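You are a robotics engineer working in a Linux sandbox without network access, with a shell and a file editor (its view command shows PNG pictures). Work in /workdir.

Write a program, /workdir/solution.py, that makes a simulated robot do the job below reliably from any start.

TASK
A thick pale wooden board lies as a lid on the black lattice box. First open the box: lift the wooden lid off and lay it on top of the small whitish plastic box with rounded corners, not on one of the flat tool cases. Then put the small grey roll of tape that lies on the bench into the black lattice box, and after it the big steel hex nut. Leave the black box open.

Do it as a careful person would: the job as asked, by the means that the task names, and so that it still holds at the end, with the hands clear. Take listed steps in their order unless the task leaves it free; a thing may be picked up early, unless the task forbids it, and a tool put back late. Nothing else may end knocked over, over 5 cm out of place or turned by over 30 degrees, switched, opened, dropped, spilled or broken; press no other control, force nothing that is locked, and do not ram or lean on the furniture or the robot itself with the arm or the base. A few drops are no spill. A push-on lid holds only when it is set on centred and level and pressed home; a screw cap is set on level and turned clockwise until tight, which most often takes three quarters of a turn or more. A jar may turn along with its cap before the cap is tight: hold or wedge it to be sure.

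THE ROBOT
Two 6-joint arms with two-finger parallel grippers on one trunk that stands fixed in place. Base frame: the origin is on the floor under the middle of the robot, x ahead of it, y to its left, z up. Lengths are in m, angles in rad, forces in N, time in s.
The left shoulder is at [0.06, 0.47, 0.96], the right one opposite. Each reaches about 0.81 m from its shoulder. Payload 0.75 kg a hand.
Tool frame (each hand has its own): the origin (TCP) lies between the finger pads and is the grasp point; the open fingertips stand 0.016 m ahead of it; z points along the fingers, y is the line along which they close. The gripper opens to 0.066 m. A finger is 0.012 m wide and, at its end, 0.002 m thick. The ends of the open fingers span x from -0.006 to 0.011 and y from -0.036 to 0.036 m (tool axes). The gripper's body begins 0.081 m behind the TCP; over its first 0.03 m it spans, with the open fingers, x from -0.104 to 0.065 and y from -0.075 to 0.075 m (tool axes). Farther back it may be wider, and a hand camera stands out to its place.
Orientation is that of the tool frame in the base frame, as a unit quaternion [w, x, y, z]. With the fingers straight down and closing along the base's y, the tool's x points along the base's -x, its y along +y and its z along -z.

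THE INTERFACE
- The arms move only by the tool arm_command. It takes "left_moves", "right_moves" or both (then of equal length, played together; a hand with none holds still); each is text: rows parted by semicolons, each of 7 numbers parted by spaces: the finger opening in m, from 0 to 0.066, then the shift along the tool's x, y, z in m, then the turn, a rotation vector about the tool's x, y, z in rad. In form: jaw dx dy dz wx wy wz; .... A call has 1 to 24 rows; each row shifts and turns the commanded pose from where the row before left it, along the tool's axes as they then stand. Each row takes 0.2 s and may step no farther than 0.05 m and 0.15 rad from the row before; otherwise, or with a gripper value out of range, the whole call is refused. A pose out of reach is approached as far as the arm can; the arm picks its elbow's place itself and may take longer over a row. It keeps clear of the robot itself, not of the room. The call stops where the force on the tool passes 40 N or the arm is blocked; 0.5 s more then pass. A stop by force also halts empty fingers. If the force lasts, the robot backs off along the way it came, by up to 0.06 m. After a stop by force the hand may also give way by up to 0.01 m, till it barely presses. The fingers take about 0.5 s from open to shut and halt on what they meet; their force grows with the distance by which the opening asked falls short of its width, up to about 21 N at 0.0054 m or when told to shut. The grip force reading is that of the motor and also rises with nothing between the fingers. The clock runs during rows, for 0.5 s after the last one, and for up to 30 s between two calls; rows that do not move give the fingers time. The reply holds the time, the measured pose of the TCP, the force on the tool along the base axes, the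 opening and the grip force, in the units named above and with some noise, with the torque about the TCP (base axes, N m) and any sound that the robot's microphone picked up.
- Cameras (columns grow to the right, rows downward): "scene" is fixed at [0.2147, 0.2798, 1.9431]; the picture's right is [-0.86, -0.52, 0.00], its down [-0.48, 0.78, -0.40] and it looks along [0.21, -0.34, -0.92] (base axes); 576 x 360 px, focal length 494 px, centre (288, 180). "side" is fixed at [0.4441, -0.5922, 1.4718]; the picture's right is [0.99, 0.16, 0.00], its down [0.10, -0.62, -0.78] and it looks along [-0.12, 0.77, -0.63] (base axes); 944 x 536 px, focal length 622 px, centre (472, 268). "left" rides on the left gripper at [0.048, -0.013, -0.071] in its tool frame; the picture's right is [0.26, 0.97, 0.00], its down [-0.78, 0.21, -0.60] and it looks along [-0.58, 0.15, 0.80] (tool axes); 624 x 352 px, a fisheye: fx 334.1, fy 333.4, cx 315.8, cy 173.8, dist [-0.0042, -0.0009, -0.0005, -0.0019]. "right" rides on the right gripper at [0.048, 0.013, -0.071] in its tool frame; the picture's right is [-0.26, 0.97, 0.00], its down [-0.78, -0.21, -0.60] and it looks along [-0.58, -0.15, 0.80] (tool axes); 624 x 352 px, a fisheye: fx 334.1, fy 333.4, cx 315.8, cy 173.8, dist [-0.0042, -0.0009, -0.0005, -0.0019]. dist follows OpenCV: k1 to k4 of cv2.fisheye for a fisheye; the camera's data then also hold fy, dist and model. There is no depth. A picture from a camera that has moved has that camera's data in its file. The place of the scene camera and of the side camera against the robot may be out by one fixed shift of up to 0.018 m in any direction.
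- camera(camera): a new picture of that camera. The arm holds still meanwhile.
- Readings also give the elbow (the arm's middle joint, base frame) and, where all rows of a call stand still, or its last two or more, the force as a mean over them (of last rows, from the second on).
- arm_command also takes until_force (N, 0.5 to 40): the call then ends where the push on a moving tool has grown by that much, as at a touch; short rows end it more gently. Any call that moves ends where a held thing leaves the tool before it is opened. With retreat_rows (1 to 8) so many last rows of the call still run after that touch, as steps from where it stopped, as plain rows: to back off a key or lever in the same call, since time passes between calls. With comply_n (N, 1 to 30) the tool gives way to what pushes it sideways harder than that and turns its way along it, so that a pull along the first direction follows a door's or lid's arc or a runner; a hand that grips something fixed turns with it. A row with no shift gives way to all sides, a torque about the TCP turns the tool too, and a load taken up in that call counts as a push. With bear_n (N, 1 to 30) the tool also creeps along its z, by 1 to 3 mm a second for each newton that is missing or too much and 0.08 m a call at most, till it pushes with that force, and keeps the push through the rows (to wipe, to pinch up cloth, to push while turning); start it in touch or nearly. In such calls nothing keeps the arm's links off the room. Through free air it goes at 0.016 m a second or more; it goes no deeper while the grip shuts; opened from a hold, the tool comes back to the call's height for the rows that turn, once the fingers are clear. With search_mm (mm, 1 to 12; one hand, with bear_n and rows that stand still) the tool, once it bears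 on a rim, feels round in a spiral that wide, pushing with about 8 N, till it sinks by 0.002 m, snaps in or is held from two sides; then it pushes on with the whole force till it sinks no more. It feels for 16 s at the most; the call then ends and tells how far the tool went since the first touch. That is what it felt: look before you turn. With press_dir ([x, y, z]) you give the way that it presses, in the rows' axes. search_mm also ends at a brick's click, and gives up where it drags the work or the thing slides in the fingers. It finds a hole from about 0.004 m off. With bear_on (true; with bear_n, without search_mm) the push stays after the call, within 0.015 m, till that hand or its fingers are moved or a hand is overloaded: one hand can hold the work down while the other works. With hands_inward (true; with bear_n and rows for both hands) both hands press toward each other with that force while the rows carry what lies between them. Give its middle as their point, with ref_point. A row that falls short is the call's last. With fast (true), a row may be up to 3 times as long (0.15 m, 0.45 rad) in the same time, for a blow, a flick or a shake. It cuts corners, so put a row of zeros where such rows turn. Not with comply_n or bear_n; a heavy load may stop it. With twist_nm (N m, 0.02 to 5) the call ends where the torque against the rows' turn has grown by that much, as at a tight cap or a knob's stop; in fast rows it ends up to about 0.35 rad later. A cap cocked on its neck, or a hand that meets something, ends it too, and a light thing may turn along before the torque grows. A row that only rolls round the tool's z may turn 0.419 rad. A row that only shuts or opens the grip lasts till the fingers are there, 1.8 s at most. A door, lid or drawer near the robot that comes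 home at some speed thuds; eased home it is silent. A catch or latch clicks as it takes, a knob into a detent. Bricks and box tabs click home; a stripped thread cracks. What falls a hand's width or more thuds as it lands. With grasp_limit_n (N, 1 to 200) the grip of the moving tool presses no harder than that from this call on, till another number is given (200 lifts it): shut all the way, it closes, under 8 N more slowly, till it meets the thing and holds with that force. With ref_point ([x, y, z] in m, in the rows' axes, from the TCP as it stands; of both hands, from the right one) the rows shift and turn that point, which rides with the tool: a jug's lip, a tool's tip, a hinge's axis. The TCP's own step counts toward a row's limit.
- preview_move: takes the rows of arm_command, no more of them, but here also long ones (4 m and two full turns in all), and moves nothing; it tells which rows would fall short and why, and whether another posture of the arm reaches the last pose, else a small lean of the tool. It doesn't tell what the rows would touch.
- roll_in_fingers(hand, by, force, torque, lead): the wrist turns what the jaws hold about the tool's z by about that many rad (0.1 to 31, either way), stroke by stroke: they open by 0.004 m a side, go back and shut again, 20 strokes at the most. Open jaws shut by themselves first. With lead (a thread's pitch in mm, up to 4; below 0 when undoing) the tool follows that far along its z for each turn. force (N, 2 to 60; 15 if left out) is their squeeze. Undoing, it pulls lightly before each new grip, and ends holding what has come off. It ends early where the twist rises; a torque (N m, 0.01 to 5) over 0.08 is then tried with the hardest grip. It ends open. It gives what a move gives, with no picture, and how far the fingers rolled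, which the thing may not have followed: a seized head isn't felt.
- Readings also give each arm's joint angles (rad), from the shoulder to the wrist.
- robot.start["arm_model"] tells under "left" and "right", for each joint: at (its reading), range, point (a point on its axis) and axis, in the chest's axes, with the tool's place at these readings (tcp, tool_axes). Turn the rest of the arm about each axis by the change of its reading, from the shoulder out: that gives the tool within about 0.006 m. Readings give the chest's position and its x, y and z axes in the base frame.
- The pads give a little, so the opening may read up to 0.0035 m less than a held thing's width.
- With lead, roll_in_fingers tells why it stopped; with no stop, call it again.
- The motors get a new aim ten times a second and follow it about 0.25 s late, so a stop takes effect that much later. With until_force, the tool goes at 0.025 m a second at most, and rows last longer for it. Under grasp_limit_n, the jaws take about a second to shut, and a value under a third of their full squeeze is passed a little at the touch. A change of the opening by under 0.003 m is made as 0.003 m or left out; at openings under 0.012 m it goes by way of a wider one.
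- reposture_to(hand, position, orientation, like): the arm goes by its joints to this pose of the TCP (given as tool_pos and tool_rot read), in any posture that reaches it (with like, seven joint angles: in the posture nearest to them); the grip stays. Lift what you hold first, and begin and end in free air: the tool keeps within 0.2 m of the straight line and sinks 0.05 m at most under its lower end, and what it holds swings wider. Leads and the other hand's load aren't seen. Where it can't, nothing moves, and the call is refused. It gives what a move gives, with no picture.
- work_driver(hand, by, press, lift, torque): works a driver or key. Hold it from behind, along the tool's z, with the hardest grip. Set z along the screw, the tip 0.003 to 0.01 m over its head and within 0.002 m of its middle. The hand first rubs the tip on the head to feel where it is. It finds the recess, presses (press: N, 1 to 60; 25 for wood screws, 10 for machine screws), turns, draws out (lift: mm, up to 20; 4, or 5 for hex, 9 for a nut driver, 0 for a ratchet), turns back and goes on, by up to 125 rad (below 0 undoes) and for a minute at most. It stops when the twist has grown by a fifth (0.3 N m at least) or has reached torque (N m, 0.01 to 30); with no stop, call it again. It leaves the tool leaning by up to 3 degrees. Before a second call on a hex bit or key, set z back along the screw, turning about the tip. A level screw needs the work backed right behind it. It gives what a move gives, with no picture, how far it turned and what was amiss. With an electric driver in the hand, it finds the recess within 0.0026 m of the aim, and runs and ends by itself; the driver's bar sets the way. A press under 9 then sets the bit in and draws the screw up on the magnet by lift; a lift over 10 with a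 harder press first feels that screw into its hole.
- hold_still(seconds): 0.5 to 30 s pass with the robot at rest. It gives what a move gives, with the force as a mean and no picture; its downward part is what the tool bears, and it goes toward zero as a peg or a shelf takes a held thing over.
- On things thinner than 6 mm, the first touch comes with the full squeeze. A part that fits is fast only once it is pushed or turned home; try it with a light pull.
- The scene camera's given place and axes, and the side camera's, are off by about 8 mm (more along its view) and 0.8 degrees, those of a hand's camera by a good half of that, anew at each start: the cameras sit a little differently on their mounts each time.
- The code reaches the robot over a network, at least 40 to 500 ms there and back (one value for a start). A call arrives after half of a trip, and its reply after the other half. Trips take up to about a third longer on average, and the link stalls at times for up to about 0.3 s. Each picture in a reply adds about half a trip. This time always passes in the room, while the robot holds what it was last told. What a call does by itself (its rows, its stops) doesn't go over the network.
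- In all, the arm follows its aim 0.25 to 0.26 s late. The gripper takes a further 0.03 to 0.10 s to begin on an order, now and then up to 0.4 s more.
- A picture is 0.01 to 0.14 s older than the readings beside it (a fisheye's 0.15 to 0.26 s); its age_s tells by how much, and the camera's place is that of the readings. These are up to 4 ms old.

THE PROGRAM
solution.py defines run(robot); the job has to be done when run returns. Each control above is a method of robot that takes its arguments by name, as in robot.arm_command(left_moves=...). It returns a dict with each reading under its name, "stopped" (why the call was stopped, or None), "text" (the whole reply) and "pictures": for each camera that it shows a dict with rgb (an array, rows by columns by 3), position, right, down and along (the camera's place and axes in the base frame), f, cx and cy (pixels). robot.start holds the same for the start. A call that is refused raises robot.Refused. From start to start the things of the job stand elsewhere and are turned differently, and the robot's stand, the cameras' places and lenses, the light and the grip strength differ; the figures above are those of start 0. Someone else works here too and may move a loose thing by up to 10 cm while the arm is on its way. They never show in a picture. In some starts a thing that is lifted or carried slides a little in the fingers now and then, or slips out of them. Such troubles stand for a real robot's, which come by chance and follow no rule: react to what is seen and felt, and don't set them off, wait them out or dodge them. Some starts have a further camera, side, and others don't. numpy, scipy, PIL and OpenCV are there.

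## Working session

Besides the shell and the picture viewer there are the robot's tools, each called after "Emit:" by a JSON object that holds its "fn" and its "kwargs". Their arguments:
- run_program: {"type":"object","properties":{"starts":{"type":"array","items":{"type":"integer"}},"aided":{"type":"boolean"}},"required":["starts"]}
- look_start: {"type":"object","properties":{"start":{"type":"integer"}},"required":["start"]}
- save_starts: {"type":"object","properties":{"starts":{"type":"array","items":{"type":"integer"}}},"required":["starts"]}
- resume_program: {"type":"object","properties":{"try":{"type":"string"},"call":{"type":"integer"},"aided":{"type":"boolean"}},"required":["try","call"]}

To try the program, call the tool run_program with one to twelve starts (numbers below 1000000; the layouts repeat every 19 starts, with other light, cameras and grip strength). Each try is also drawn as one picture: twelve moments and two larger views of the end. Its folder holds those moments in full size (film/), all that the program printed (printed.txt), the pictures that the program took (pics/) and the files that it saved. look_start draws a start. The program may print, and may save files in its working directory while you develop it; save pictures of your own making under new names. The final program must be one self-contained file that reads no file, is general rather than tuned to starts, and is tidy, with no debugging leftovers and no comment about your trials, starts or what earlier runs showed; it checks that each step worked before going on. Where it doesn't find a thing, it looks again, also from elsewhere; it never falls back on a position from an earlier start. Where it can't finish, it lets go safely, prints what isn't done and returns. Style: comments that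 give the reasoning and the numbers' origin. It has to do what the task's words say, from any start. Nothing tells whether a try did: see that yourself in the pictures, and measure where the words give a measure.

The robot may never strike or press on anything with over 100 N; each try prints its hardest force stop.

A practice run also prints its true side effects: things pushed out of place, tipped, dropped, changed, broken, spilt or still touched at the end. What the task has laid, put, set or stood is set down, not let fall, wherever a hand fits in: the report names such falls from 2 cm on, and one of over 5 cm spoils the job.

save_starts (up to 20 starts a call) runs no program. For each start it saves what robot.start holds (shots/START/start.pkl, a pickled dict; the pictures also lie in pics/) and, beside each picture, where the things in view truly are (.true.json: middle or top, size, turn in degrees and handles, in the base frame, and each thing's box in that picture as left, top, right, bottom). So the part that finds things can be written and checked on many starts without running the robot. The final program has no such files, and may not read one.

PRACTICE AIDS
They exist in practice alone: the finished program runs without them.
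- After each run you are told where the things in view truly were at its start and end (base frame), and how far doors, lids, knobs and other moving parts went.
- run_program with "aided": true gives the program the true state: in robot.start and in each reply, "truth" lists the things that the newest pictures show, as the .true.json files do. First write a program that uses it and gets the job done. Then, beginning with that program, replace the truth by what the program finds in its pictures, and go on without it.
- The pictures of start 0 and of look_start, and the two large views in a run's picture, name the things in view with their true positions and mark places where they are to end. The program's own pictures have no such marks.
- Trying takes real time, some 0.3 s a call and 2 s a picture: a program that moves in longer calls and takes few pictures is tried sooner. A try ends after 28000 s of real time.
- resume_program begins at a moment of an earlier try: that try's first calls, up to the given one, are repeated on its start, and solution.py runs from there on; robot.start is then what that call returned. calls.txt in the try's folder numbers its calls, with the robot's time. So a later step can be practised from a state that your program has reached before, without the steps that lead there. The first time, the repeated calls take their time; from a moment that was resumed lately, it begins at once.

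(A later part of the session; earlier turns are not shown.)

```bash
cd /workdir; ls runs | tail -20; wc -l dev/p*.py; cat runs/029_start9/log.txt | cut -c1-260 | head -220
```

```text
024_start7
025_start7
026_start0
026_start10
026_start16
026_start6
027_start0
027_start10
027_start15
027_start16
028_start15
028_start16
028_start2
028_start4
029_start1
029_start11
029_start3
029_start5
029_start8
029_start9
   260 dev/p1_arm.py
   253 dev/p1_old.py
   126 dev/p2_old.py
   127 dev/p2_see.py
   216 dev/p3_things.py
   219 dev/p4_old.py
   243 dev/p4_plan.py
   483 dev/p5_job.py
   478 dev/p5_old.py
   355 dev/p5_old2.py
  2760 total
   1.4 open_box  l [ 307  177 1096] err [ 1 -1 -4] rot 0.8 F [-11  14 -11] jaw 0.066 q2 1.32
   5.8 open_box  l [ 239  563 1138] err [-1  3 -2] rot 0.9 F [ -7  -6 -12] jaw 0.066 q2 1.76
   7.9 open_box  r [ 288  -38 1098] err [ 0  0 -2] rot 0.4 F [12 20 11] jaw 0.066 q2 1.02
  12.8 open_box  r [ 200 -522 1135] err [ 0 -2 -5] rot 1.8 F [ -4   4 -12] jaw 0.066 q2 1.88
  [5] scene open_box board [520 180 920]/90/0 black box [520 180 855]/0/0 white box [500   9 855]/83/0 tape [390  50 827]/0/90 nut [306  77 816]/28/0
      locate(next 0.61) board [524 170 926] yaw 90 tilt 0 score 0.86 share 1.00 true err [  4 -10   6] yaw 0
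      locate(next 0.47) black box [524 169 859] yaw -180 tilt 0 score 0.55 share 0.53 true err [  4 -11   4] yaw 0
      locate(next 0.31) tape [397  43 828] yaw 0 tilt 0 score 0.63 share 1.00 true err [ 7 -7  1] yaw 0
      locate(next 0.39) nut [317  69 817] yaw 46 tilt 0 score 0.45 share 1.00 true err [11 -8  1] yaw -12
  18.7 slide_lid l [ 436  217 1072] err [-6 -8  2] rot 0.7 F [-16  12 -11] jaw 0.066 q2 1.19
  [7] left slide_lid
      measure |n|1.8 [-2  5] off [ 0.2 -0.6 -1.  -0.1  1.3 -2.4] step [-2  3  9] as board [524 170 910] yaw 88 tilt 0 score 0.75 share 0.93 true err [  4 -10 -10] yaw -2
  23.8 slide_lid l [596 187 988] err [-2 -2 -1] rot 0.5 F [-18  12  -3] jaw 0.066 q2 1.06
  26.1 slide_lid l [625 183 937] err [-1 -1  0] rot 0.2 F [-22  11   0] jaw 0.066 q2 0.98
  31.6 slide_lid l [531 184 928] err [ 0  0 -7] rot 0.6 F [ 2  1 -7] jaw 0.066 q2 0.98
  33.1 slide_lid l [529 184 928] err [ 2  0 -6] rot 0.4 F [13 -6 -4] jaw 0.066 q2 0.97
  36.5 slide_lid l [544 184 977] err [ 1 -1 -8] rot 0.6 F [ 25 -14   4] jaw 0.066 q2 1.00
  38.8 open_box  l [ 546  185 1093] err [ 4  0 -7] rot 0.5 F [ 8 -4 -2] jaw 0.066 q2 1.00
  43.8 open_box  l [ 234  561 1142] err [-6  1  2] rot 0.9 F [8 1 2] jaw 0.066 q2 1.76
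  [15] scene open_box board [440 181 920]/90/0 black box [519 180 855]/0/0
      locate(next 0.52) board [446 177 923] yaw 90 tilt 0 score 0.82 share 1.00 true err [ 6 -4  3] yaw -0
      locate(next 0.46) black box [523 172 854] yaw -180 tilt 0 score 0.54 share 0.42 true err [ 4 -8 -1] yaw 0
      locate(next 0.31) tape [395  48 830] yaw 0 tilt 0 score 0.65 share 1.00 true err [ 5 -2  3] yaw 0
      locate(next 0.39) nut [315  74 817] yaw 46 tilt 0 score 0.45 share 1.00 true err [ 9 -3  1] yaw -12
      locate(next 0.46) white box [502   7 859] yaw 84 tilt 0 score 0.67 share 1.00 true err [ 2 -2  4] yaw 1
  52.0 reposture err [ -6 -15   8] q [-1.15 -0.32  2.51 -1.39 -0.86  2.52] None
  53.4 pinch_lid l [ 331  237 1028] err [ -6 -12  -2] rot 2.3 F [ 1 -3  4] jaw 0.066 q2 2.53
  56.1 pinch_lid l [338 245 981] err [ 1 -3  1] rot 0.4 F [ 0 -2  8] jaw 0.066 q2 2.60
  57.4 pinch_lid l [337 248 979] err [ 0  0 -1] rot 0.3 F [  5 -11  -3] jaw 0.066 q2 2.61
  [20] left pinch_lid
      measure |n|0.9 [ 3 -1] off [-0.2 -0.6 -0.4  0.2  1.3 -1.8] step [-3  0 -2] as board [453 177 924] yaw 91 tilt 1 score 0.58 share 0.73 true err [13 -4  4] yaw 1
  62.9 pinch_lid l [339 246 922] err [-1 -1  2] rot 0.4 F [ 3 -4  6] jaw 0.066 q2 2.80
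  [22] left pinch_lid
      measure |n|1.3 [-1 -2] off [ 0.1 -0.5  0.2  0.7  1.2 -2.6] step [-2  2 -2] as board [451 172 924] yaw 91 tilt 1 score 0.51 share 0.68 true err [11 -9  4] yaw 1
  67.2 pinch_lid l [385 215 919] err [ 1  1 -1] rot 0.3 F [-8  5  4] jaw 0.066 q2 2.61
  [24] left pinch_lid
      measure |n|0.6 [ 0 -1] off [ 0.2 -0.4  0.3  0.6  1.1 -2.6] step [ 0  2 -1] as board [448 172 921] yaw 90 tilt 0 score 0.38 share 0.63 true err [ 8 -9  1] yaw 0
  71.0 pinch_lid l [400 202 920] err [0 0 0] rot 0.5 F [-8  8  6] jaw 0.066 q2 2.54
  72.7 grip 0 [401 202 922] opening 0.0405 force 32.7
  75.9 carry_lid l [397 206 967] err [ -2   3 -23] rot 3.3 F [  0   2 -27] jaw 0.0399 q2 2.55
  77.4 carry_lid l [397 202 986] err [-2 -1 -4] rot 1.1 F [ -1   0 -28] jaw 0.0399 q2 2.54
  [29] scene watch_lid board [439 179 984]/89/3
      fit [0 4 1] board [445 177 984] yaw 89 tilt 3 score 0.86 share 0.89 true err [ 6 -2  0] yaw 0
      locate(next 0.36) white box [501   8 861] yaw 83 tilt 0 score 0.67 share 1.00 true err [ 1 -1  6] yaw -0
  81.0 carry_lid l [408 192 999] err [ 0 -2  0] rot 0.4 F [ -7   8 -10] jaw 0.0399 q2 2.48
  84.7 carry_lid l [357 152 990] err [ 0 -1 -5] rot 0.5 F [-2  9  1] jaw 0.0399 q2 2.48
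  [32] scene watch_lid board [398 132 988]/93/2
      fit [-3  0  2] board [404 131 989] yaw 93 tilt 2 score 0.78 share 0.90 true err [ 6 -1  1] yaw 0
      locate(next 0.35) white box [502   6 856] yaw 83 tilt 0 score 0.60 share 0.79 true err [ 2 -3  1] yaw -0
  88.2 carry_lid l [ 377  117 1023] err [0 0 1] rot 0.2 F [ -5   9 -13] jaw 0.0399 q2 2.31
  90.4 carry_lid l [382 114 995] err [1 1 1] rot 0.7 F [-4  4  0] jaw 0.0399 q2 2.31
  93.1 carry_lid l [ 402   83 1028] err [1 2 0] rot 0.5 F [ -5  10 -12] jaw 0.0399 q2 2.14
  95.2 carry_lid l [405  75 992] err [ 0 -1 -3] rot 0.3 F [-6  8  0] jaw 0.0399 q2 2.14
  [37] scene watch_lid board [445  55 990]/93/2
      fit [-2  1  1] board [450  55 991] yaw 93 tilt 2 score 0.78 share 0.90 true err [5 0 1] yaw -0
      locate(next 0.36) white box [502   5 855] yaw 85 tilt 0 score 0.49 share 0.29 true err [ 2 -4  0] yaw 2
  98.7 carry_lid l [ 426   43 1035] err [1 0 2] rot 0.5 F [ -8  11 -11] jaw 0.0399 q2 1.96
 101.2 carry_lid l [432  38 978] err [2 2 0] rot 0.4 F [-4  6  0] jaw 0.0399 q2 1.96
  [40] scene watch_lid board [473  19 975]/93/2
      fit [-1  0  2] board [476  18 978] yaw 93 tilt 0 score 0.83 share 0.90 true err [ 3 -1  3] yaw 0
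      locate(next 0.31) white box [503   6 855] yaw 83 tilt 0 score 0.42 share 0.00 true err [ 3 -3  0] yaw -0
 103.9 carry_lid l [440  28 989] err [ 1  2 -2] rot 0.5 F [ -6  12 -10] jaw 0.0399 q2 1.89
 105.8 carry_lid l [438  23 961] err [-1 -2  0] rot 0.4 F [-6 10 -1] jaw 0.0399 q2 1.89
  [43] scene watch_lid board [478   3 958]/93/2
      fit [-1  1  2] board [481   3 961] yaw 93 tilt 1 score 0.83 share 0.90 true err [3 0 3] yaw -0
      locate(next 0.32) white box [503   6 855] yaw 83 tilt 0 score 0.42 share 0.00 true err [ 3 -3  0] yaw -0
 109.3 lay_lid   l [438  23 934] err [ 1 -2 14] rot 2.0 F [-8 11  4] jaw 0.0399 q2 1.89
 111.0 lay_lid   l [436  22 926] err [-1 -2  6] rot 1.3 F [ 2 -2  9] jaw 0.0405 q2 1.89
 112.5 lay_lid   l [436  22 926] err [-1 -2  6] rot 1.2 F [ 7 -7 -3] jaw 0.0405 q2 1.89
 115.0 grip 0.05 [436  22 931] opening 0.0498 force 0.0
 117.2 grip 0.066 [436  22 938] opening 0.0651 force 0.1
 118.5 lay_lid   l [436  22 938] err [ 1 -3 16] rot 2.5 F [ 11 -14   3] jaw 0.0645 q2 1.89
 119.8 lay_lid   l [429  29 928] err [-2  1  5] rot 0.7 F [ 4 -6  2] jaw 0.066 q2 1.93
 121.1 lay_lid   l [423  32 921] err [-2  0 -3] rot 0.5 F [ 7 -9 -4] jaw 0.066 q2 1.95
 122.8 lay_lid   l [410  42 919] err [ -1   2 -10] rot 1.0 F [  9 -13  -8] jaw 0.066 q2 2.01
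 125.2 lay_lid   l [372  65 935] err [-1  1 -7] rot 0.7 F [  7 -12  -9] jaw 0.066 q2 2.17
 127.9 open_box  l [ 372   61 1092] err [-1 -2 -8] rot 1.3 F [-1 -1 -8] jaw 0.066 q2 2.01
 131.8 reposture err [ 3  0 -2] q [ 0.46 -0.48  1.77 -0.    1.84  0.01] None
 133.1 open_box  l [ 242  560 1141] err [2 0 1] rot 0.7 F [ 2 -1 -9] jaw 0.066 q2 1.76
  [57] scene open_box board [471   6 920]/93/0 white box [499  10 855]/82/0
      locate(next 0.53) board [475   6 923] yaw 92 tilt 0 score 0.79 share 1.00 true err [4 0 3] yaw -1
      fit [0 0 2] board [475   6 922] yaw 92 tilt 0 score 0.81 share 1.00 true err [4 0 2] yaw -1
      fit [-6  9 -6] board [493   6 824] yaw 92 tilt 0 score 0.47 share 1.00 true err [ 22   0 -96] yaw -1
  [58] scene stow
      locate(next 0.48) black box [520 173 856] yaw -180 tilt 0 score 0.66 share 1.00 true err [ 1 -7  1] yaw 0
      locate(next 0.39) nut [315  74 817] yaw 46 tilt 0 score 0.46 share 1.00 true err [ 9 -3  1] yaw -12
      locate(next 0.32) tape [395  47 829] yaw 0 tilt 0 score 0.49 share 0.63 true err [ 5 -3  2] yaw 0
 140.3 look_into l [ 462  208 1005] err [ 0 -3  0] rot 0.1 F [-18  12  -7] jaw 0.066 q2 1.15
  [60] left look_into
      locate(next 0.29) tape [477  84 833] yaw -0 tilt 0 score 0.30 share 0.42 true err [87 34  6] yaw 0
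 143.0 look_into l [411 211 999] err [-1  1 -6] rot 0.5 F [ 17 -11   5] jaw 0.066 q2 1.40
  [62] left look_into
      locate(next 0.27) tape [543  87 831] yaw -0 tilt 0 score 0.30 share 1.00 true err [153  37   4] yaw 0
 146.1 look_into l [ 512  213 1006] err [0 2 1] rot 0.2 F [-8  4 -1] jaw 0.066 q2 1.03
  [64] left look_into
      locate(next 0.28) tape [527  83 829] yaw -0 tilt 0 score 0.29 share 0.77 true err [137  33   2] yaw 0
 149.3 stow      l [ 513  210 1095] err [ 1 -1 -5] rot 0.3 F [ -2   2 -10] jaw 0.066 q2 1.02
 153.8 stow      l [ 235  557 1144] err [-5 -3  4] rot 1.4 F [ 4  1 -2] jaw 0.066 q2 1.76
  [67] scene stow
      locate(next 0.32) tape [395  47 829] yaw 0 tilt 0 score 0.49 share 0.63 true err [ 5 -3  2] yaw 0
 158.7 find      r [ 239 -249 1145] err [-1  1  5] rot 2.0 F [ -6  -9 -10] jaw 0.066 q2 1.53
  [69] right find
      locate(next 0.36) tape [444 -41 828] yaw -0 tilt 0 score 0.37 share 0.64 true err [ 54 -91   1] yaw 0
 163.7 find      r [ 200 -523 1138] err [ 0 -3 -2] rot 1.8 F [-6  4 -9] jaw 0.066 q2 1.86
 168.2 find      l [ 242  198 1116] err [ 2 -2 -4] rot 0.9 F [-7 11 -9] jaw 0.066 q2 1.48
  [72] left find
      locate(next 0.36) tape [385  59 827] yaw 0 tilt 0 score 0.70 share 1.00 true err [-5  9  0] yaw 0
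 173.7 find      l [ 238  561 1141] err [-2  1  1] rot 0.3 F [ -6  -3 -11] jaw 0.066 q2 1.76
 184.2 pick      l [ 318   48 1026] err [-3 -3 -4] rot 0.4 F [-3 11 -1] jaw 0.066 q2 1.02
 187.3 pick      l [323  50 926] err [ 1 -1  3] rot 0.3 F [ 1 -5  6] jaw 0.066 q2 1.28
 188.7 pick      l [322  52 922] err [ 1  0 -1] rot 0.2 F [ 0 -4  6] jaw 0.066 q2 1.29
  [78] left pick
      locate(next 0.26) tape [389  57 832] yaw -0 tilt 0 score 0.69 share 1.00 true err [-1  7  5] yaw 0
 191.8 pick      l [349  63 875] err [-2 -1 -1] rot 0.3 F [ 1 -4  6] jaw 0.0321 q2 1.36
  [80] left pick
      locate(next 0.21) tape [390  57 832] yaw -0 tilt 0 score 0.57 share 0.88 true err [0 7 5] yaw 0
 195.2 pick      l [369  67 862] err [ 0 -7 22] rot 2.2 F [-6 -1 24] jaw 0.0315 q2 1.37
  EXTRA stopped in row 3 (left hand) the force on the tool passed its limit at 40 N (the readings are from after the stop); the commanded pose is now the measured one
left arm stopped: stopped in row 3 (left hand): the force on the tool passed its limit at 40 N (the readings are from after the stop); the commanded pose is now the measured one
 197.0 pick      l [372  66 862] err [0 0 0] rot 0.0 F [-4  6  2] jaw 0.0318 q2 1.38
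 198.5 grip 0.032 [373  66 863] opening 0.0318 force 0.1
 201.4 pick      l [328  54 905] err [  2   5 -22] rot 2.0 F [ 0  2 -8] jaw 0.0321 q2 1.28
 204.3 stow      l [ 327   49 1103] err [1 0 3] rot 0.2 F [  0   3 -10] jaw 0.0321 q2 0.99
 212.6 stow      l [ 239  565 1132] err [-1  5 -8] rot 1.9 F [ -7  -5 -11] jaw 0.066 q2 1.78
  [88] scene stow tape [402  49 827]/0/90
      locate(next 0.47) black box [519 172 860] yaw -180 tilt 0 score 0.66 share 1.00 true err [ 0 -8  5] yaw 0
      locate(next 0.40) nut [315  74 817] yaw 46 tilt 0 score 0.45 share 1.00 true err [ 9 -3  1] yaw -12
      locate(next 0.32) tape [406  46 828] yaw -0 tilt 0 score 0.42 share 0.48 true err [ 4 -3  1] yaw 0
 218.6 look_into l [ 459  204 1010] err [-3 -7  5] rot 1.5 F [-18  14  -7] jaw 0.066 q2 1.15
  [90] left look_into
      locate(next 0.29) tape [567  82 829] yaw 0 tilt 0 score 0.30 share 0.91 true err [165  33   2] yaw 0
 221.3 look_into l [ 411  212 1006] err [-1  1  1] rot 0.4 F [ 17 -12   4] jaw 0.066 q2 1.39
  [92] left look_into
      locate(next 0.26) tape [567  80 833] yaw -0 tilt 0 score 0.32 share 1.00 true err [165  31   6] yaw 0
 224.3 look_into l [ 514  209 1005] err [ 2 -2  0] rot 0.3 F [-22  12  -9] jaw 0.066 q2 1.02
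  [94] left look_into
      locate(next 0.29) tape [480  71 829] yaw 0 tilt 0 score 0.30 share 1.00 true err [78 22  2] yaw 0
 227.4 stow      l [ 513  211 1091] err [ 1  0 -9] rot 0.7 F [ 0  1 -7] jaw 0.066 q2 1.03
 231.9 stow      l [ 237  563 1142] err [-3  3  2] rot 1.2 F [7 2 1] jaw 0.066 q2 1.76
  [97] scene stow
      locate(next 0.33) tape [407  47 828] yaw -0 tilt 0 score 0.42 share 0.47 true err [ 5 -2  1] yaw 0
 236.9 find      r [ 235 -250 1144] err [-5  0  4] rot 1.6 F [ -6 -10  -9] jaw 0.066 q2 1.55
  [99] right find
      locate(next 0.37) tape [387  40 827] yaw 0 tilt 0 score 0.43 share 0.71 true err [-15  -9   0] yaw 0
 242.0 find      r [ 203 -523 1140] err [ 3 -3  0] rot 1.6 F [ -6   5 -11] jaw 0.066 q2 1.85
 246.5 find      l [ 235  197 1122] err [-5 -3  2] rot 1.8 F [ -6  12 -12] jaw 0.066 q2 1.48
  [102] left find
      locate(next 0.34) tape [398  57 833] yaw 0 tilt 0 score 0.61 share 1.00 true err [-4  8  6] yaw 0
 251.9 find      l [ 240  560 1134] err [ 0  0 -6] rot 2.3 F [-8 -5 -9] jaw 0.066 q2 1.77
 262.3 pick      l [ 318   45 1040] err [-8 -9 10] rot 2.4 F [-7 20 -6] jaw 0.066 q2 1.14
 265.2 pick      l [326  52 926] err [-1 -2  4] rot 0.7 F [ 0 -1  6] jaw 0.066 q2 1.40
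 266.6 pick      l [327  53 922] err [ 1 -1  0] rot 0.1 F [ 0 -3  6] jaw 0.066 q2 1.40
  [108] left pick
      locate(next 0.21) tape [401  56 832] yaw -0 tilt 0 score 0.63 share 0.99 true err [-1  7  5] yaw 0
 269.7 pick      l [356  65 876] err [ 0 -2 -1] rot 0.3 F [ 0 -4  5] jaw 0.0321 q2 1.46
  [110] left pick
      locate(next 0.00) tape [401  57 832] yaw -0 tilt 0 score 0.53 share 0.89 true err [-1  8  5] yaw 0
 273.1 pick      l [378  68 860] err [ 1 -6 18] rot 2.0 F [-8  4 19] jaw 0.0318 q2 1.47
 274.6 pick      l [380  67 860] err [ 2 -6 18] rot 2.4 F [-11   8  31] jaw 0.0318 q2 1.47
  EXTRA stopped in row 3 (left hand) the force on the tool passed its limit at 40 N (the readings are from after the stop); the commanded pose is now the measured one
left arm stopped: stopped in row 3 (left hand): the force on the tool passed its limit at 40 N (the readings are from after the stop); the commanded pose is now the measured one
 276.1 pick      l [381  67 860] err [0 0 0] rot 0.0 F [-2  4  2] jaw 0.0318 q2 1.47
 277.7 grip 0.032 [381  67 860] opening 0.0318 force 0.1
 280.8 pick      l [325  64 889] err [ -2   9 -37] rot 4.6 F [-1  4 -9] jaw 0.0321 q2 1.43
 283.8 stow      l [ 326   49 1073] err [ -1  -7 -27] rot 3.6 F [-1  3  1] jaw 0.0321 q2 0.99
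 292.2 stow      l [ 245  567 1130] err [  5   7 -10] rot 2.6 F [-7 -5 -9] jaw 0.066 q2 1.77
  [119] scene stow tape [406  63 827]/1/90
      locate(next 0.48) black box [519 172 860] yaw -180 tilt 0 score 0.66 share 1.00 true err [ 0 -8  5] yaw 0
      locate(next 0.39) nut [315  74 817] yaw 46 tilt 0 score 0.45 share 1.00 true err [ 9 -3  1] yaw -12
      locate(next 0.32) tape [410  60 828] yaw 0 tilt 0 score 0.40 share 0.44 true err [ 4 -3  1] yaw 0
 298.3 look_into l [ 460  206 1009] err [-1 -4  4] rot 0.7 F [-17  13  -7] jaw 0.066 q2 1.15
  [121] left look_into
      locate(next 0.28) tape [474  77 834] yaw -0 tilt 0 score 0.28 share 0.47 true err [68 14  7] yaw 0
 301.0 look_into l [ 413  211 1002] err [ 1  1 -3] rot 0.4 F [ 17 -12   6] jaw 0.066 q2 1.40
  [123] left look_into
      locate(next 0.27) tape [566  79 832] yaw -0 tilt 0 score 0.30 share 1.00 true err [160  16   5] yaw 0
 304.1 look_into l [ 510  210 1004] err [-2  0 -1] rot 0.3 F [-22  12  -8] jaw 0.066 q2 1.05
  [125] left look_into
      locate(next 0.29) tape [520  82 838] yaw -0 tilt 0 score 0.29 share 0.73 true err [114  19  11] yaw 0
 307.3 stow      l [ 514  211 1102] err [2 0 2] rot 0.4 F [ 1 -1 -6] jaw 0.066 q2 0.99
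 311.8 stow      l [ 235  560 1136] err [-5  0 -4] rot 0.9 F [10  4  7] jaw 0.066 q2 1.79
  [128] scene stow
      locate(next 0.32) tape [411  60 828] yaw 0 tilt 0 score 0.40 share 0.45 true err [ 5 -3  1] yaw 0
 316.8 find      r [ 236 -250 1146] err [-4  0  6] rot 1.8 F [ -7  -9 -10] jaw 0.066 q2 1.53
  [130] right find
      locate(next 0.37) tape [443 -41 828] yaw 0 tilt 0 score 0.38 share 0.65 true err [  37 -104    1] yaw 0
 321.8 find      r [ 202 -522 1136] err [ 2 -2 -4] rot 1.8 F [ -5   4 -10] jaw 0.066 q2 1.87
 326.4 find      l [ 235  196 1116] err [-5 -4 -4] rot 1.4 F [ -7  12 -11] jaw 0.066 q2 1.49
  [133] left find
      locate(next 0.34) tape [403  71 832] yaw 0 tilt 0 score 0.61 share 1.00 true err [-3  8  5] yaw 0
 331.8 find      l [ 242  561 1135] err [ 2  1 -5] rot 2.6 F [ -8  -6 -10] jaw 0.066 q2 1.76
 342.1 pick      l [ 338   74 1041] err [-8 -6 11] rot 2.2 F [-8 18 -5] jaw 0.066 q2 1.28
 344.8 pick      l [345  78 925] err [-1 -2 -1] rot 0.4 F [ 0 -2  5] jaw 0.066 q2 1.52
  [138] left pick
      locate(next 0.22) tape [404  71 832] yaw -0 tilt 0 score 0.55 share 1.00 true err [-2  8  5] yaw 0
 347.9 pick      l [371  88 879] err [ 0 -2  2] rot 0.3 F [ 1 -4  6] jaw 0.0321 q2 1.56
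  [140] left pick
      locate(next 0.00) tape [405  71 832] yaw 0 tilt 0 score 0.46 share 0.86 true err [-1  8  5] yaw 0
 350.9 pick      l [344  82 929] err [ 0 -2 -1] rot 0.7 F [  1   0 -10] jaw 0.0321 q2 1.54
 353.8 stow      l [ 345   85 1098] err [ 1  2 -2] rot 0.4 F [ -9  20 -12] jaw 0.0321 q2 1.05
 362.6 stow      l [ 240  563 1137] err [ 0  3 -3] rot 1.5 F [ -7  -5 -12] jaw 0.066 q2 1.76
  [145] scene stow
      locate(next 0.46) black box [520 173 858] yaw -180 tilt 0 score 0.65 share 1.00 true err [ 1 -7  3] yaw 0
      locate(next 0.39) nut [315  74 817] yaw 46 tilt 0 score 0.46 share 1.00 true err [ 9 -3  1] yaw -12
      locate(next 0.32) tape [410  60 828] yaw 0 tilt 0 score 0.40 share 0.44 true err [ 4 -3  1] yaw 0
 368.7 look_into l [ 456  203 1013] err [-6 -8  8] rot 1.3 F [-17  13  -7] jaw 0.066 q2 1.15
  [147] left look_into
      locate(next 0.27) tape [451  84 836] yaw -0 tilt 0 score 0.28 share 0.79 true err [45 21  9] yaw 0
 371.4 look_into l [ 415  211 1005] err [3 0 0] rot 0.7 F [ 18 -12   4] jaw 0.066 q2 1.39
  [149] left look_into
      locate(next 0.27) tape [569  79 831] yaw -0 tilt 0 score 0.31 share 1.00 true err [163  16   4] yaw 0
 374.5 look_into l [ 510  209 1004] err [-2 -2 -1] rot 0.4 F [-21  13  -9] jaw 0.066 q2 1.03
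  [151] left look_into
      locate(next 0.29) tape [522  81 836] yaw -0 tilt 0 score 0.29 share 0.73 true err [116  18   9] yaw 0
 377.6 stow      l [ 516  211 1102] err [ 4 -1  2] rot 0.6 F [14 -9  5] jaw 0.066 q2 0.99
 382.2 stow      l [ 238  560 1135] err [-2  0 -5] rot 1.0 F [9 3 7] jaw 0.066 q2 1.79
  [154] scene stow
      locate(next 0.32) tape [411  61 828] yaw -0 tilt 0 score 0.40 share 0.46 true err [ 5 -2  1] yaw 0
 387.1 find      r [ 236 -248 1144] err [-4  2  4] rot 1.7 F [-5 -6 -6] jaw 0.066 q2 1.54
  [156] right find
```

```bash
cd /workdir; cat dev/p1_arm.py dev/p2_see.py
```

```text
import numpy as np
import cv2
from scipy.spatial.transform import Rotation

UP = np.array([0.0, 0.0, 1.0])
OPEN = 0.066    # widest finger opening
TIP = 0.016     # the fingertips stand this far ahead of the TCP


def unit(azimuth):
    return np.array([np.cos(azimuth), np.sin(azimuth), 0.0])


def turn(vector):
    return Rotation.from_rotvec(vector).as_matrix()


def turn_of(matrix):
    return Rotation.from_matrix(matrix).as_rotvec()


def tool_axes(azimuth, tilt, roll=0.0):
    """Fingers tilted from straight down toward an azimuth, then rolled about themselves."""
    return turn([0, 0, azimuth]) @ turn([0, -tilt, 0]) @ np.diag([-1.0, 1, -1]) @ turn([0, 0, roll])


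# ---------------------------------------------------------------- the arms

# Link lengths and joint ranges of robot.start["arm_model"].
SHOULDER = {"left": np.array([0.06, 0.47, 0.96]), "right": np.array([0.06, -0.47, 0.96])}
UPPER_ARM = np.array([0.05955, 0.0, 0.3])
FOREARM, HAND = 0.3, 0.1997
# From shoulder to wrist it is 0.606 m at most. The straighter the elbow, the larger the force that its
# friction reads as: about 35 N at the first distance, and more than the robot's 40 N stop at the second.
EASY_STRETCH, STRETCH = 0.56, 0.585
JOINT_LOW = np.array([-3.04, -1.8, 0.05, -3.04, -1.82, -3.04])
JOINT_HIGH = np.array([3.04, 1.21, 3.09, 3.04, 2.19, 3.04])
JOINT_MARGIN = np.array([0.14, 0.06, 0.17, 0.18, 0.07, 0.14])   # for offset, sag and corrections
FLANGE = np.array([[0, 0, 1.0], [0, 1, 0], [-1, 0, 0]])


def forward(side, q):
    """TCP and tool axes at these joint angles."""
    axes = turn([0, 0, q[0]]) @ turn([0, q[1], 0])
    place = SHOULDER[side] + axes @ UPPER_ARM
    axes = axes @ turn([0, q[2] - np.pi / 2, 0])
    place = place + FOREARM * axes[:, 0]
    axes = axes @ turn([q[3], 0, 0]) @ turn([0, q[4], 0]) @ turn([q[5], 0, 0])
    return place + HAND * axes[:, 0], axes @ FLANGE


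def inverse(side, place, axes, bend=None):
    """Joint angles (elbow up) for a pose, and whether it is well within reach.

    Unless bend gives its sign, the wrist is bent down for a steep hand and up for a level one;
    that keeps the forearm's roll in the middle of its range.
    """
    bend = np.copysign(1, -0.3 - axes[2, 2] if bend is None else bend)
    wrist = place - HAND * axes[:, 2] - SHOULDER[side]
    upper, full = np.linalg.norm(UPPER_ARM), np.linalg.norm(wrist)
    span = np.clip(full, 0.03, upper + FOREARM - 0.003)
    waist = np.arctan2(wrist[1], wrist[0])
    rise = np.arctan2(wrist[2], np.hypot(*wrist[:2]))
    upper_rise = rise + np.arccos((upper**2 + span**2 - FOREARM**2) / (2 * upper * span))
    fore_rise = rise - np.arccos((FOREARM**2 + span**2 - upper**2) / (2 * FOREARM * span))
    shoulder = np.arctan2(UPPER_ARM[2], UPPER_ARM[0]) - upper_rise
    m = (turn([0, 0, waist]) @ turn([0, -fore_rise, 0])).T @ axes @ FLANGE.T
    q = np.array([waist, shoulder, np.pi / 2 - shoulder - fore_rise, np.arctan2(bend * m[1, 0], -bend * m[2, 0]),
                  bend * np.arccos(np.clip(m[0, 0], -1, 1)), np.arctan2(bend * m[0, 1], bend * m[0, 2])])
    # With the wrist almost straight, the least turn of the hand would spin the forearm.
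    return q, bool(full < STRETCH and abs(q[4]) > 0.2 and np.all(np.minimum(q - JOINT_LOW, JOINT_HIGH - q) > JOINT_MARGIN))


def stretch(side, place, axes):
    """Distance from shoulder to wrist."""
    return np.linalg.norm(place - HAND * axes[:, 2] - SHOULDER[side])


def posed(side, q, axes):
    """The pose with waist, shoulder and elbow at these angles and the hand in these axes."""
    place, own = forward(side, np.r_[q, 0, 0, 0])
    return place + HAND * (axes[:, 2] - own[:, 2]), axes


def leaned(side, place, axes):
    """The pose with the fingers leant outward just as far as it takes to reach it with ease."""
    axis = np.cross(place - SHOULDER[side], UP)
    tries = [turn(angle * axis / np.linalg.norm(axis)) @ axes for angle in np.arange(0, 1.0, 0.04)]
    return place, min(tries, key=lambda tried: max(stretch(side, place, tried), EASY_STRETCH)
                      + (not inverse(side, place, tried)[1]))


class Arm:
    """One arm, led along straight lines.

    Weight and friction leave each soft joint off its command, by a centimetre and more at the
    fingers. So each joint is commanded ahead by its sag, and by its friction on the side that it
    is turning to. Both are learnt anew from every move through free air. The joints also stand
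    some degrees off their readings; place, axes, q and all goals are net of these offsets.
    """

    FRICTION = np.array([3, 18, 6, 2, 4, 3]) * 1e-3     # rad; rather too little than too much
    SLACK = np.array([2, 2, 3, 6, 6, 10]) * 1e-3        # rad that make about 1 mm at the fingers

    def __init__(self, robot, side):
        self.robot, self.side = robot, side
        self.jaw = OPEN
        self.offset, self.sag, self.friction = np.zeros(6), np.zeros(6), self.FRICTION.copy()
        self.read(robot.start)
        self.take_over()

    def read(self, reply):
        self.reply = reply
        self.opening = reply[self.side + "_opening"]
        self.reading = (np.array(reply[self.side + "_tool_pos"], float),
                        Rotation.from_quat(np.roll(reply[self.side + "_tool_rot"], -1)).as_matrix())
        self.q = inverse(self.side, *self.reading, reply[self.side + "_joint angles"][5])[0] + self.offset
        told, true = forward(self.side, self.q - self.offset), forward(self.side, self.q)
        self.place, self.axes = self.reading[0] + true[0] - told[0], true[1] @ told[1].T @ self.reading[1]

    def take_over(self):
        """At the start and after a stop, the robot's aim is the pose that it reads."""
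        self.aim, self.goal = self.reading, (self.place, self.axes)
        self.sense = np.zeros(6)

    def correct(self, change):
        """Take the joints' offsets as so much larger."""
        self.offset = self.offset + change
        self.goal = forward(self.side, inverse(self.side, *self.goal)[0] + change)
        self.read(self.reply)

    def send(self, poses, **options):
        """Play these commanded poses as rows; False if the robot stopped on the way."""
        for first in range(0, len(poses), 24):
            rows = []
            for place, axes in poses[first:first + 24]:
                back = self.aim[1].T
                rows.append([self.jaw, *(back @ (place - self.aim[0])), *turn_of(back @ axes)])
                self.aim = (place, axes)
            text = "; ".join(" ".join("%.6f" % v for v in row) for row in rows)
            self.read(self.robot.arm_command(**{self.side + "_moves": text}, **options))
            if self.reply["stopped"] or any("reach" in key for key in self.reply):
                print("%s arm stopped: %s" % (self.side, self.reply["stopped"] or "out of reach"))
                self.take_over()
                return False
        return True

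    def way(self, stations, step, swing):
        """Joint angles along straight lines through the stations, easing in and out of each."""
        angles, last = [], self.goal
        for place, axes in stations:
            q0, q1 = inverse(self.side, *last, self.q[4])[0], inverse(self.side, place, axes, self.q[4])[0]
            count = int(1.5 * max(np.linalg.norm(place - last[0]) / step, np.abs(q1 - q0).max() / swing)) + 1
            small = turn_of(last[1].T @ axes)
            for u in eased(count):
                # In a wide turn the hand turns as the joints would, which keeps the wrist in its ranges.
                between = (last[1] @ turn(u * small) if np.abs(q1 - q0)[3:].max() < 1.0
                           else forward(self.side, q0 + u * (q1 - q0))[1])
                angles.append(inverse(self.side, last[0] + u * (place - last[0]), between, self.q[4])[0])
            last = place, axes
        return angles

    def move(self, *stations, step=0.04, swing=0.13, free=True):
        """Go through the stations (TCP, axes), with rows of about step m and swing rad at most."""
        if inverse(self.side, *stations[0])[0][4] * self.q[4] < 0:
            self.reposture(*stations[0])
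        return self.follow(self.way(stations, step, swing), stations[-1], step, free)

    def reposture(self, place, axes):
        """Go by the joints to a pose for which the wrist bends to its other side; rows cannot pass there."""
        order = inverse(self.side, place, axes)[0] - self.offset + self.sag
        aim = forward(self.side, order)
        # The robot counts a seventh, locked joint, and the left arm's waist and rolls the other way round.
        like = np.insert(order * ([-1, 1, 1, -1, 1, -1] if self.side == "left" else 1), 2, 0)
        self.read(self.robot.reposture_to(hand=self.side, position=aim[0].tolist(), like=like.tolist(),
                                          orientation=np.roll(Rotation.from_matrix(aim[1]).as_quat(), 1).tolist()))
        self.take_over()
        if not self.reply["stopped"]:
            self.aim = aim

    def follow(self, angles, goal, step, free):
        before = self.q.copy() if free else inverse(self.side, *self.goal)[0]
        poses, old_sense, turned = [], self.sense.copy(), np.zeros(6, bool)
        for q in angles:
            turning = np.abs(q - before) > self.SLACK
            self.sense[turning], before[turning] = np.sign(q - before)[turning], q[turning]
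            turned |= turning
            order = q - self.offset + self.sag + self.sense * self.friction
            pose = forward(self.side, np.clip(order, JOINT_LOW, JOINT_HIGH))
            poses += split(poses[-1] if poses else self.aim, pose, max(1.2 * step, 0.012))
        self.goal = goal
        if not self.send(poses + poses[-1:]):
            return False
        if free:
            # What is missing after a joint has turned round may be friction as well as sag.
            missing = np.clip(angles[-1] - self.q, -0.03, 0.03) * turned * (JOINT_LOW < order) * (order < JOINT_HIGH)
            friction = np.clip(self.friction + 0.4 * missing * self.sense * (self.sense != old_sense),
                               0.5 * self.FRICTION, 1.6 * self.FRICTION)
            self.sag = np.clip(self.sag + missing - (friction - self.friction) * self.sense, -0.07, 0.07)
            self.friction = friction
        return True

    def bend(self, change, axes, swing=0.04, free=True):
        """Turn waist, shoulder and elbow by so much from where they are; the hand takes these axes."""
        start, spin, first = self.q.copy(), turn_of(self.axes.T @ axes), self.axes
        self.goal = (self.place, self.axes)
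        # A joint that stands still is left in the middle of its friction, where it reads as no force.
        self.sense[1:3] = 0
        poses = [posed(self.side, start[:3] + u * np.asarray(change), first @ turn(u * spin))
                 for u in eased(int(1.5 * max(np.abs(change).max(), 0.7 * np.linalg.norm(spin)) / swing) + 2)]
        return self.follow([inverse(self.side, *pose)[0] for pose in poses], poses[-1], 0.04, free)

    def reach_out(self, place, axes):
        """Take a heavy load to a pose farther out, or to a point under it; False if it is not got there.

        Out there the shoulder can hold the load and lower it, but not raise it. And when shoulder
        and elbow turn together, their friction reads as a force that stops the arm. So the elbow
        lifts the load outward, the shoulder lets it down again, and so on by turns.
        """
        goal = inverse(self.side, place, axes)[0]
        for _ in range(10):
            share = 1 / np.ceil(abs(goal[2] - self.q[2]) / 0.22 + 1e-6)
            if abs(goal[2] - self.q[2]) > 0.006:
                self.bend([0, 0, share * (goal[2] - self.q[2])], self.goal[1])
            radius = np.linalg.norm((self.place - HAND * self.axes[:, 2] - SHOULDER[self.side])[:2])
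            self.bend([share * (goal[0] - self.q[0]), max(self.place[2] - place[2], 0) / radius, 0],
                      self.axes @ turn(share * turn_of(self.axes.T @ axes)))
            if np.linalg.norm((self.place - place)[:2]) < 0.004 and self.place[2] < place[2] + 0.006:
                return True
        return False

    def lower(self, height, axes):
        """Let a load down by the shoulder alone, till the TCP is at this height with these axes."""
        wrist = self.place - HAND * self.axes[:, 2]
        drop = wrist[2] + HAND * axes[2, 2] - height
        return self.bend([0, drop / np.linalg.norm((wrist - SHOULDER[self.side])[:2]), 0], axes, 0.015, False)

    def settle(self, within=0.0025, tries=3):
        """Repeat the last goal, with what was just learnt, till the reading agrees with it."""
        for _ in range(tries):
            if np.linalg.norm(self.place - self.goal[0]) < within:
                break
            if not self.move(self.goal, step=0.01):
                return False
        return True

    def grip(self, jaw, **options):
        self.jaw = jaw
        return self.send([self.aim] * 3, **options)


def eased(count):
    return 0.5 - 0.5 * np.cos(np.arange(1, count + 1) * np.pi / count)


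def split(start, end, step):
    """Poses from start to end, in steps within what a row allows (0.05 m, 0.15 rad)."""
    shift, spin = end[0] - start[0], turn_of(start[1].T @ end[1])
    count = int(max(np.linalg.norm(shift) / min(step, 0.049), np.linalg.norm(spin) / 0.147)) + 1
    return [(start[0] + u * shift, start[1] @ turn(u * spin)) for u in np.arange(1, count + 1) / count]


# ---------------------------------------------------------------- pictures

class View:
    """A picture (as Lab colours) with the camera that took it."""

    def __init__(self, picture):
        self.picture = picture
        self.eye = np.array(picture["position"], float)
        self.axes = np.array([picture["right"], picture["down"], picture["along"]], float)
        rgb = cv2.GaussianBlur(picture["rgb"].astype(np.float32) / 255, (0, 0), 0.7)
        self.lab = cv2.cvtColor(rgb, cv2.COLOR_RGB2Lab)
        self.clear = np.zeros(rgb.shape[:2], np.uint8)     # 1 where nothing known is in the way
        self.clear[2:-2, 2:-2] = 1

    def pixels(self, points):
        p, c = self.picture, (points - self.eye) @ self.axes.T
        if p.get("model") == "fisheye":
            radius = np.hypot(c[..., 0], c[..., 1]) + 1e-9
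            angle = np.minimum(np.arctan2(radius, c[..., 2]), 1.5)
            scale = angle * np.polyval([*p["dist"][::-1], 1], angle**2) / radius
        else:
            scale = 1 / np.maximum(c[..., 2], 1e-3)
        return c[..., :2] * scale[..., None] * [p["f"], p.get("fy", p["f"])] + [p["cx"] - 0.5, p["cy"] - 0.5]

    def colours(self, pixels):
        return lookup(self.lab, pixels)

    def sees(self, pixels):
        return lookup(self.clear, pixels, cv2.INTER_NEAREST) > 0

    def cover(self, corners):
        """Mark the picture as hidden by the convex body with these corners."""
        rim = silhouette(corners, self.eye)
        points = along_edges(rim, np.roll(rim, -1, 0), 0.006)[0]
        outline = [self.pixels(points).round().astype(np.int32)]
        cv2.fillPoly(self.clear, outline, 0)
        cv2.polylines(self.clear, outline, True, 0, 5)


def lookup(image, pixels, how=cv2.INTER_LINEAR):
    grid = pixels.astype(np.float32).reshape(len(pixels), -1, 2)
    return cv2.remap(image, grid, None, how).reshape(pixels.shape[:-1] + image.shape[2:])


def silhouette(corners, eye):
    """Those corners of a convex body that outline it for this eye, clockwise as seen."""
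    rays = corners - eye
    rays /= np.linalg.norm(rays, axis=1)[:, None]
    ahead = rays.mean(0) / np.linalg.norm(rays.mean(0))
    across = np.linalg.svd(ahead[None])[2][1]
    flat = rays @ np.array([across, np.cross(ahead, across)]).T / np.maximum(rays @ ahead, 0.02)[:, None]
    return corners[cv2.convexHull(flat.astype(np.float32), returnPoints=False)[:, 0]]


def along_edges(starts, ends, spacing):
    """Points spread along these edges, and the edges' directions there."""
    lengths = np.linalg.norm(ends - starts, axis=1) + 1e-9
    total = np.cumsum(lengths)
    marks = np.arange(spacing / 2, total[-1], spacing)
    edge = np.searchsorted(total, marks)
    directions = (ends - starts)[edge] / lengths[edge, None]
    return ends[edge] - directions * (total[edge] - marks)[:, None], directions


def match_edges(view, edges, place, numbers, contrast):
    """Find the few numbers for which a model's edges lie on edges of the picture.

    place(numbers) gives the model's position and axes, where each number is expected to be 0 give
    or take 1; edges(eye) gives points and directions of the edges that show from an eye in the
    model's frame. The search sets out from the given numbers.
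    Each round reads the contrast across every edge point, some pixels to both sides,
    and then tries thousands of changes of the numbers against that table, closing in on the best.
    Returns the numbers, their covariance, the mean edge score (0 to 1) and the share of edge in view.
    """
    random, count = np.random.default_rng(0), len(numbers)
    same = np.eye(count)
    for narrowing in (1, 0.4, 0.15, 0):
        position, axes = place(numbers)
        points, directions = edges((view.eye - position) @ axes)
        pixels = view.pixels(position + points @ axes.T)
        tangent = view.pixels(position + (points + 1e-4 * directions) @ axes.T) - pixels
        tangent /= np.linalg.norm(tangent, axis=1)[:, None] + 1e-12
        outward = tangent[:, ::-1] * [1, -1]
        slopes = np.array([100 * ((view.pixels(position + points @ axes.T) - pixels) * outward).sum(1)
                           for position, axes in map(place, numbers + 0.01 * same)])
        shown = view.sees(pixels)
        if shown.sum() < 8:
            return numbers, same, 0.0, 0.0
        reach = int(max(narrowing * min(2.2 * np.linalg.norm(slopes[:, shown], axis=0).mean(), 70), 4))
        if reach == 4 and 0 < narrowing < 1:
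            continue
        probes = pixels[:, None] + np.arange(-reach - 2, reach + 2.1, 0.5)[:, None] * outward[:, None]
        seen = view.sees(probes)
        seen = seen[:, :-4] & seen[:, 4:]
        used = seen.any(1) | shown
        probes, tangent, slopes, seen = probes[used], tangent[used], slopes[:, used], seen[used]
        colours = sum(view.colours(probes + k * tangent[:, None]) for k in (-1.5, 0, 1.5)) / 3
        strength = contrast(colours[:, :-4], colours[:, 4:]).astype(np.float32) * seen
        # Strong edges count alike, yet keep their peak; hidden places count as a weak edge.
        table = strength / (cv2.dilate(strength, np.ones((1, 9))) + 4.0)
        table[~seen] = 0.25
        rows, mean, leverage = np.arange(len(table)), np.zeros(count), slopes @ slopes.T / len(table)
        scatter = np.linalg.inv(same + leverage * (1.5 / reach)**2)
        for _ in range(12):
            blur = np.sqrt(np.trace(scatter @ leverage))
            soft = cv2.GaussianBlur(table, (0, 1), max(0.25 * blur, 0.3) * 2)
            tries = mean + random.standard_normal((2000, count)) @ np.linalg.cholesky(scatter).T
            columns = np.clip(2 * (tries @ slopes + reach) + 0.5, 0, table.shape[1] - 1).astype(int)
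            value = soft[rows, columns].mean(1) - 0.004 * ((numbers + tries)**2).sum(1)
            best = tries[np.argsort(value)[-40:]]
            mean, scatter = best.mean(0), 0.75 * np.cov(best.T) + 0.25 * scatter
        # What the edges cannot tell goes back to 0; together they tell their place to about 0.25 pixel.
        covariance = np.linalg.inv(same + leverage / 0.25**2)
        numbers = (same - covariance) @ (numbers + mean)
    columns = np.clip(2 * (mean @ slopes + reach) + 0.5, 0, table.shape[1] - 1).astype(int)
    score = (table[rows, columns] * seen[rows, columns]).sum() / max(seen[rows, columns].sum(), 1)
    return numbers, covariance, score, shown.mean()


def any_contrast(inside, outside):
    return np.linalg.norm((outside - inside) * [1, 1.5, 1.5], axis=-1)


def dark_inside(inside, outside):
    return np.maximum(outside[..., 0] - inside[..., 0], 0)
```

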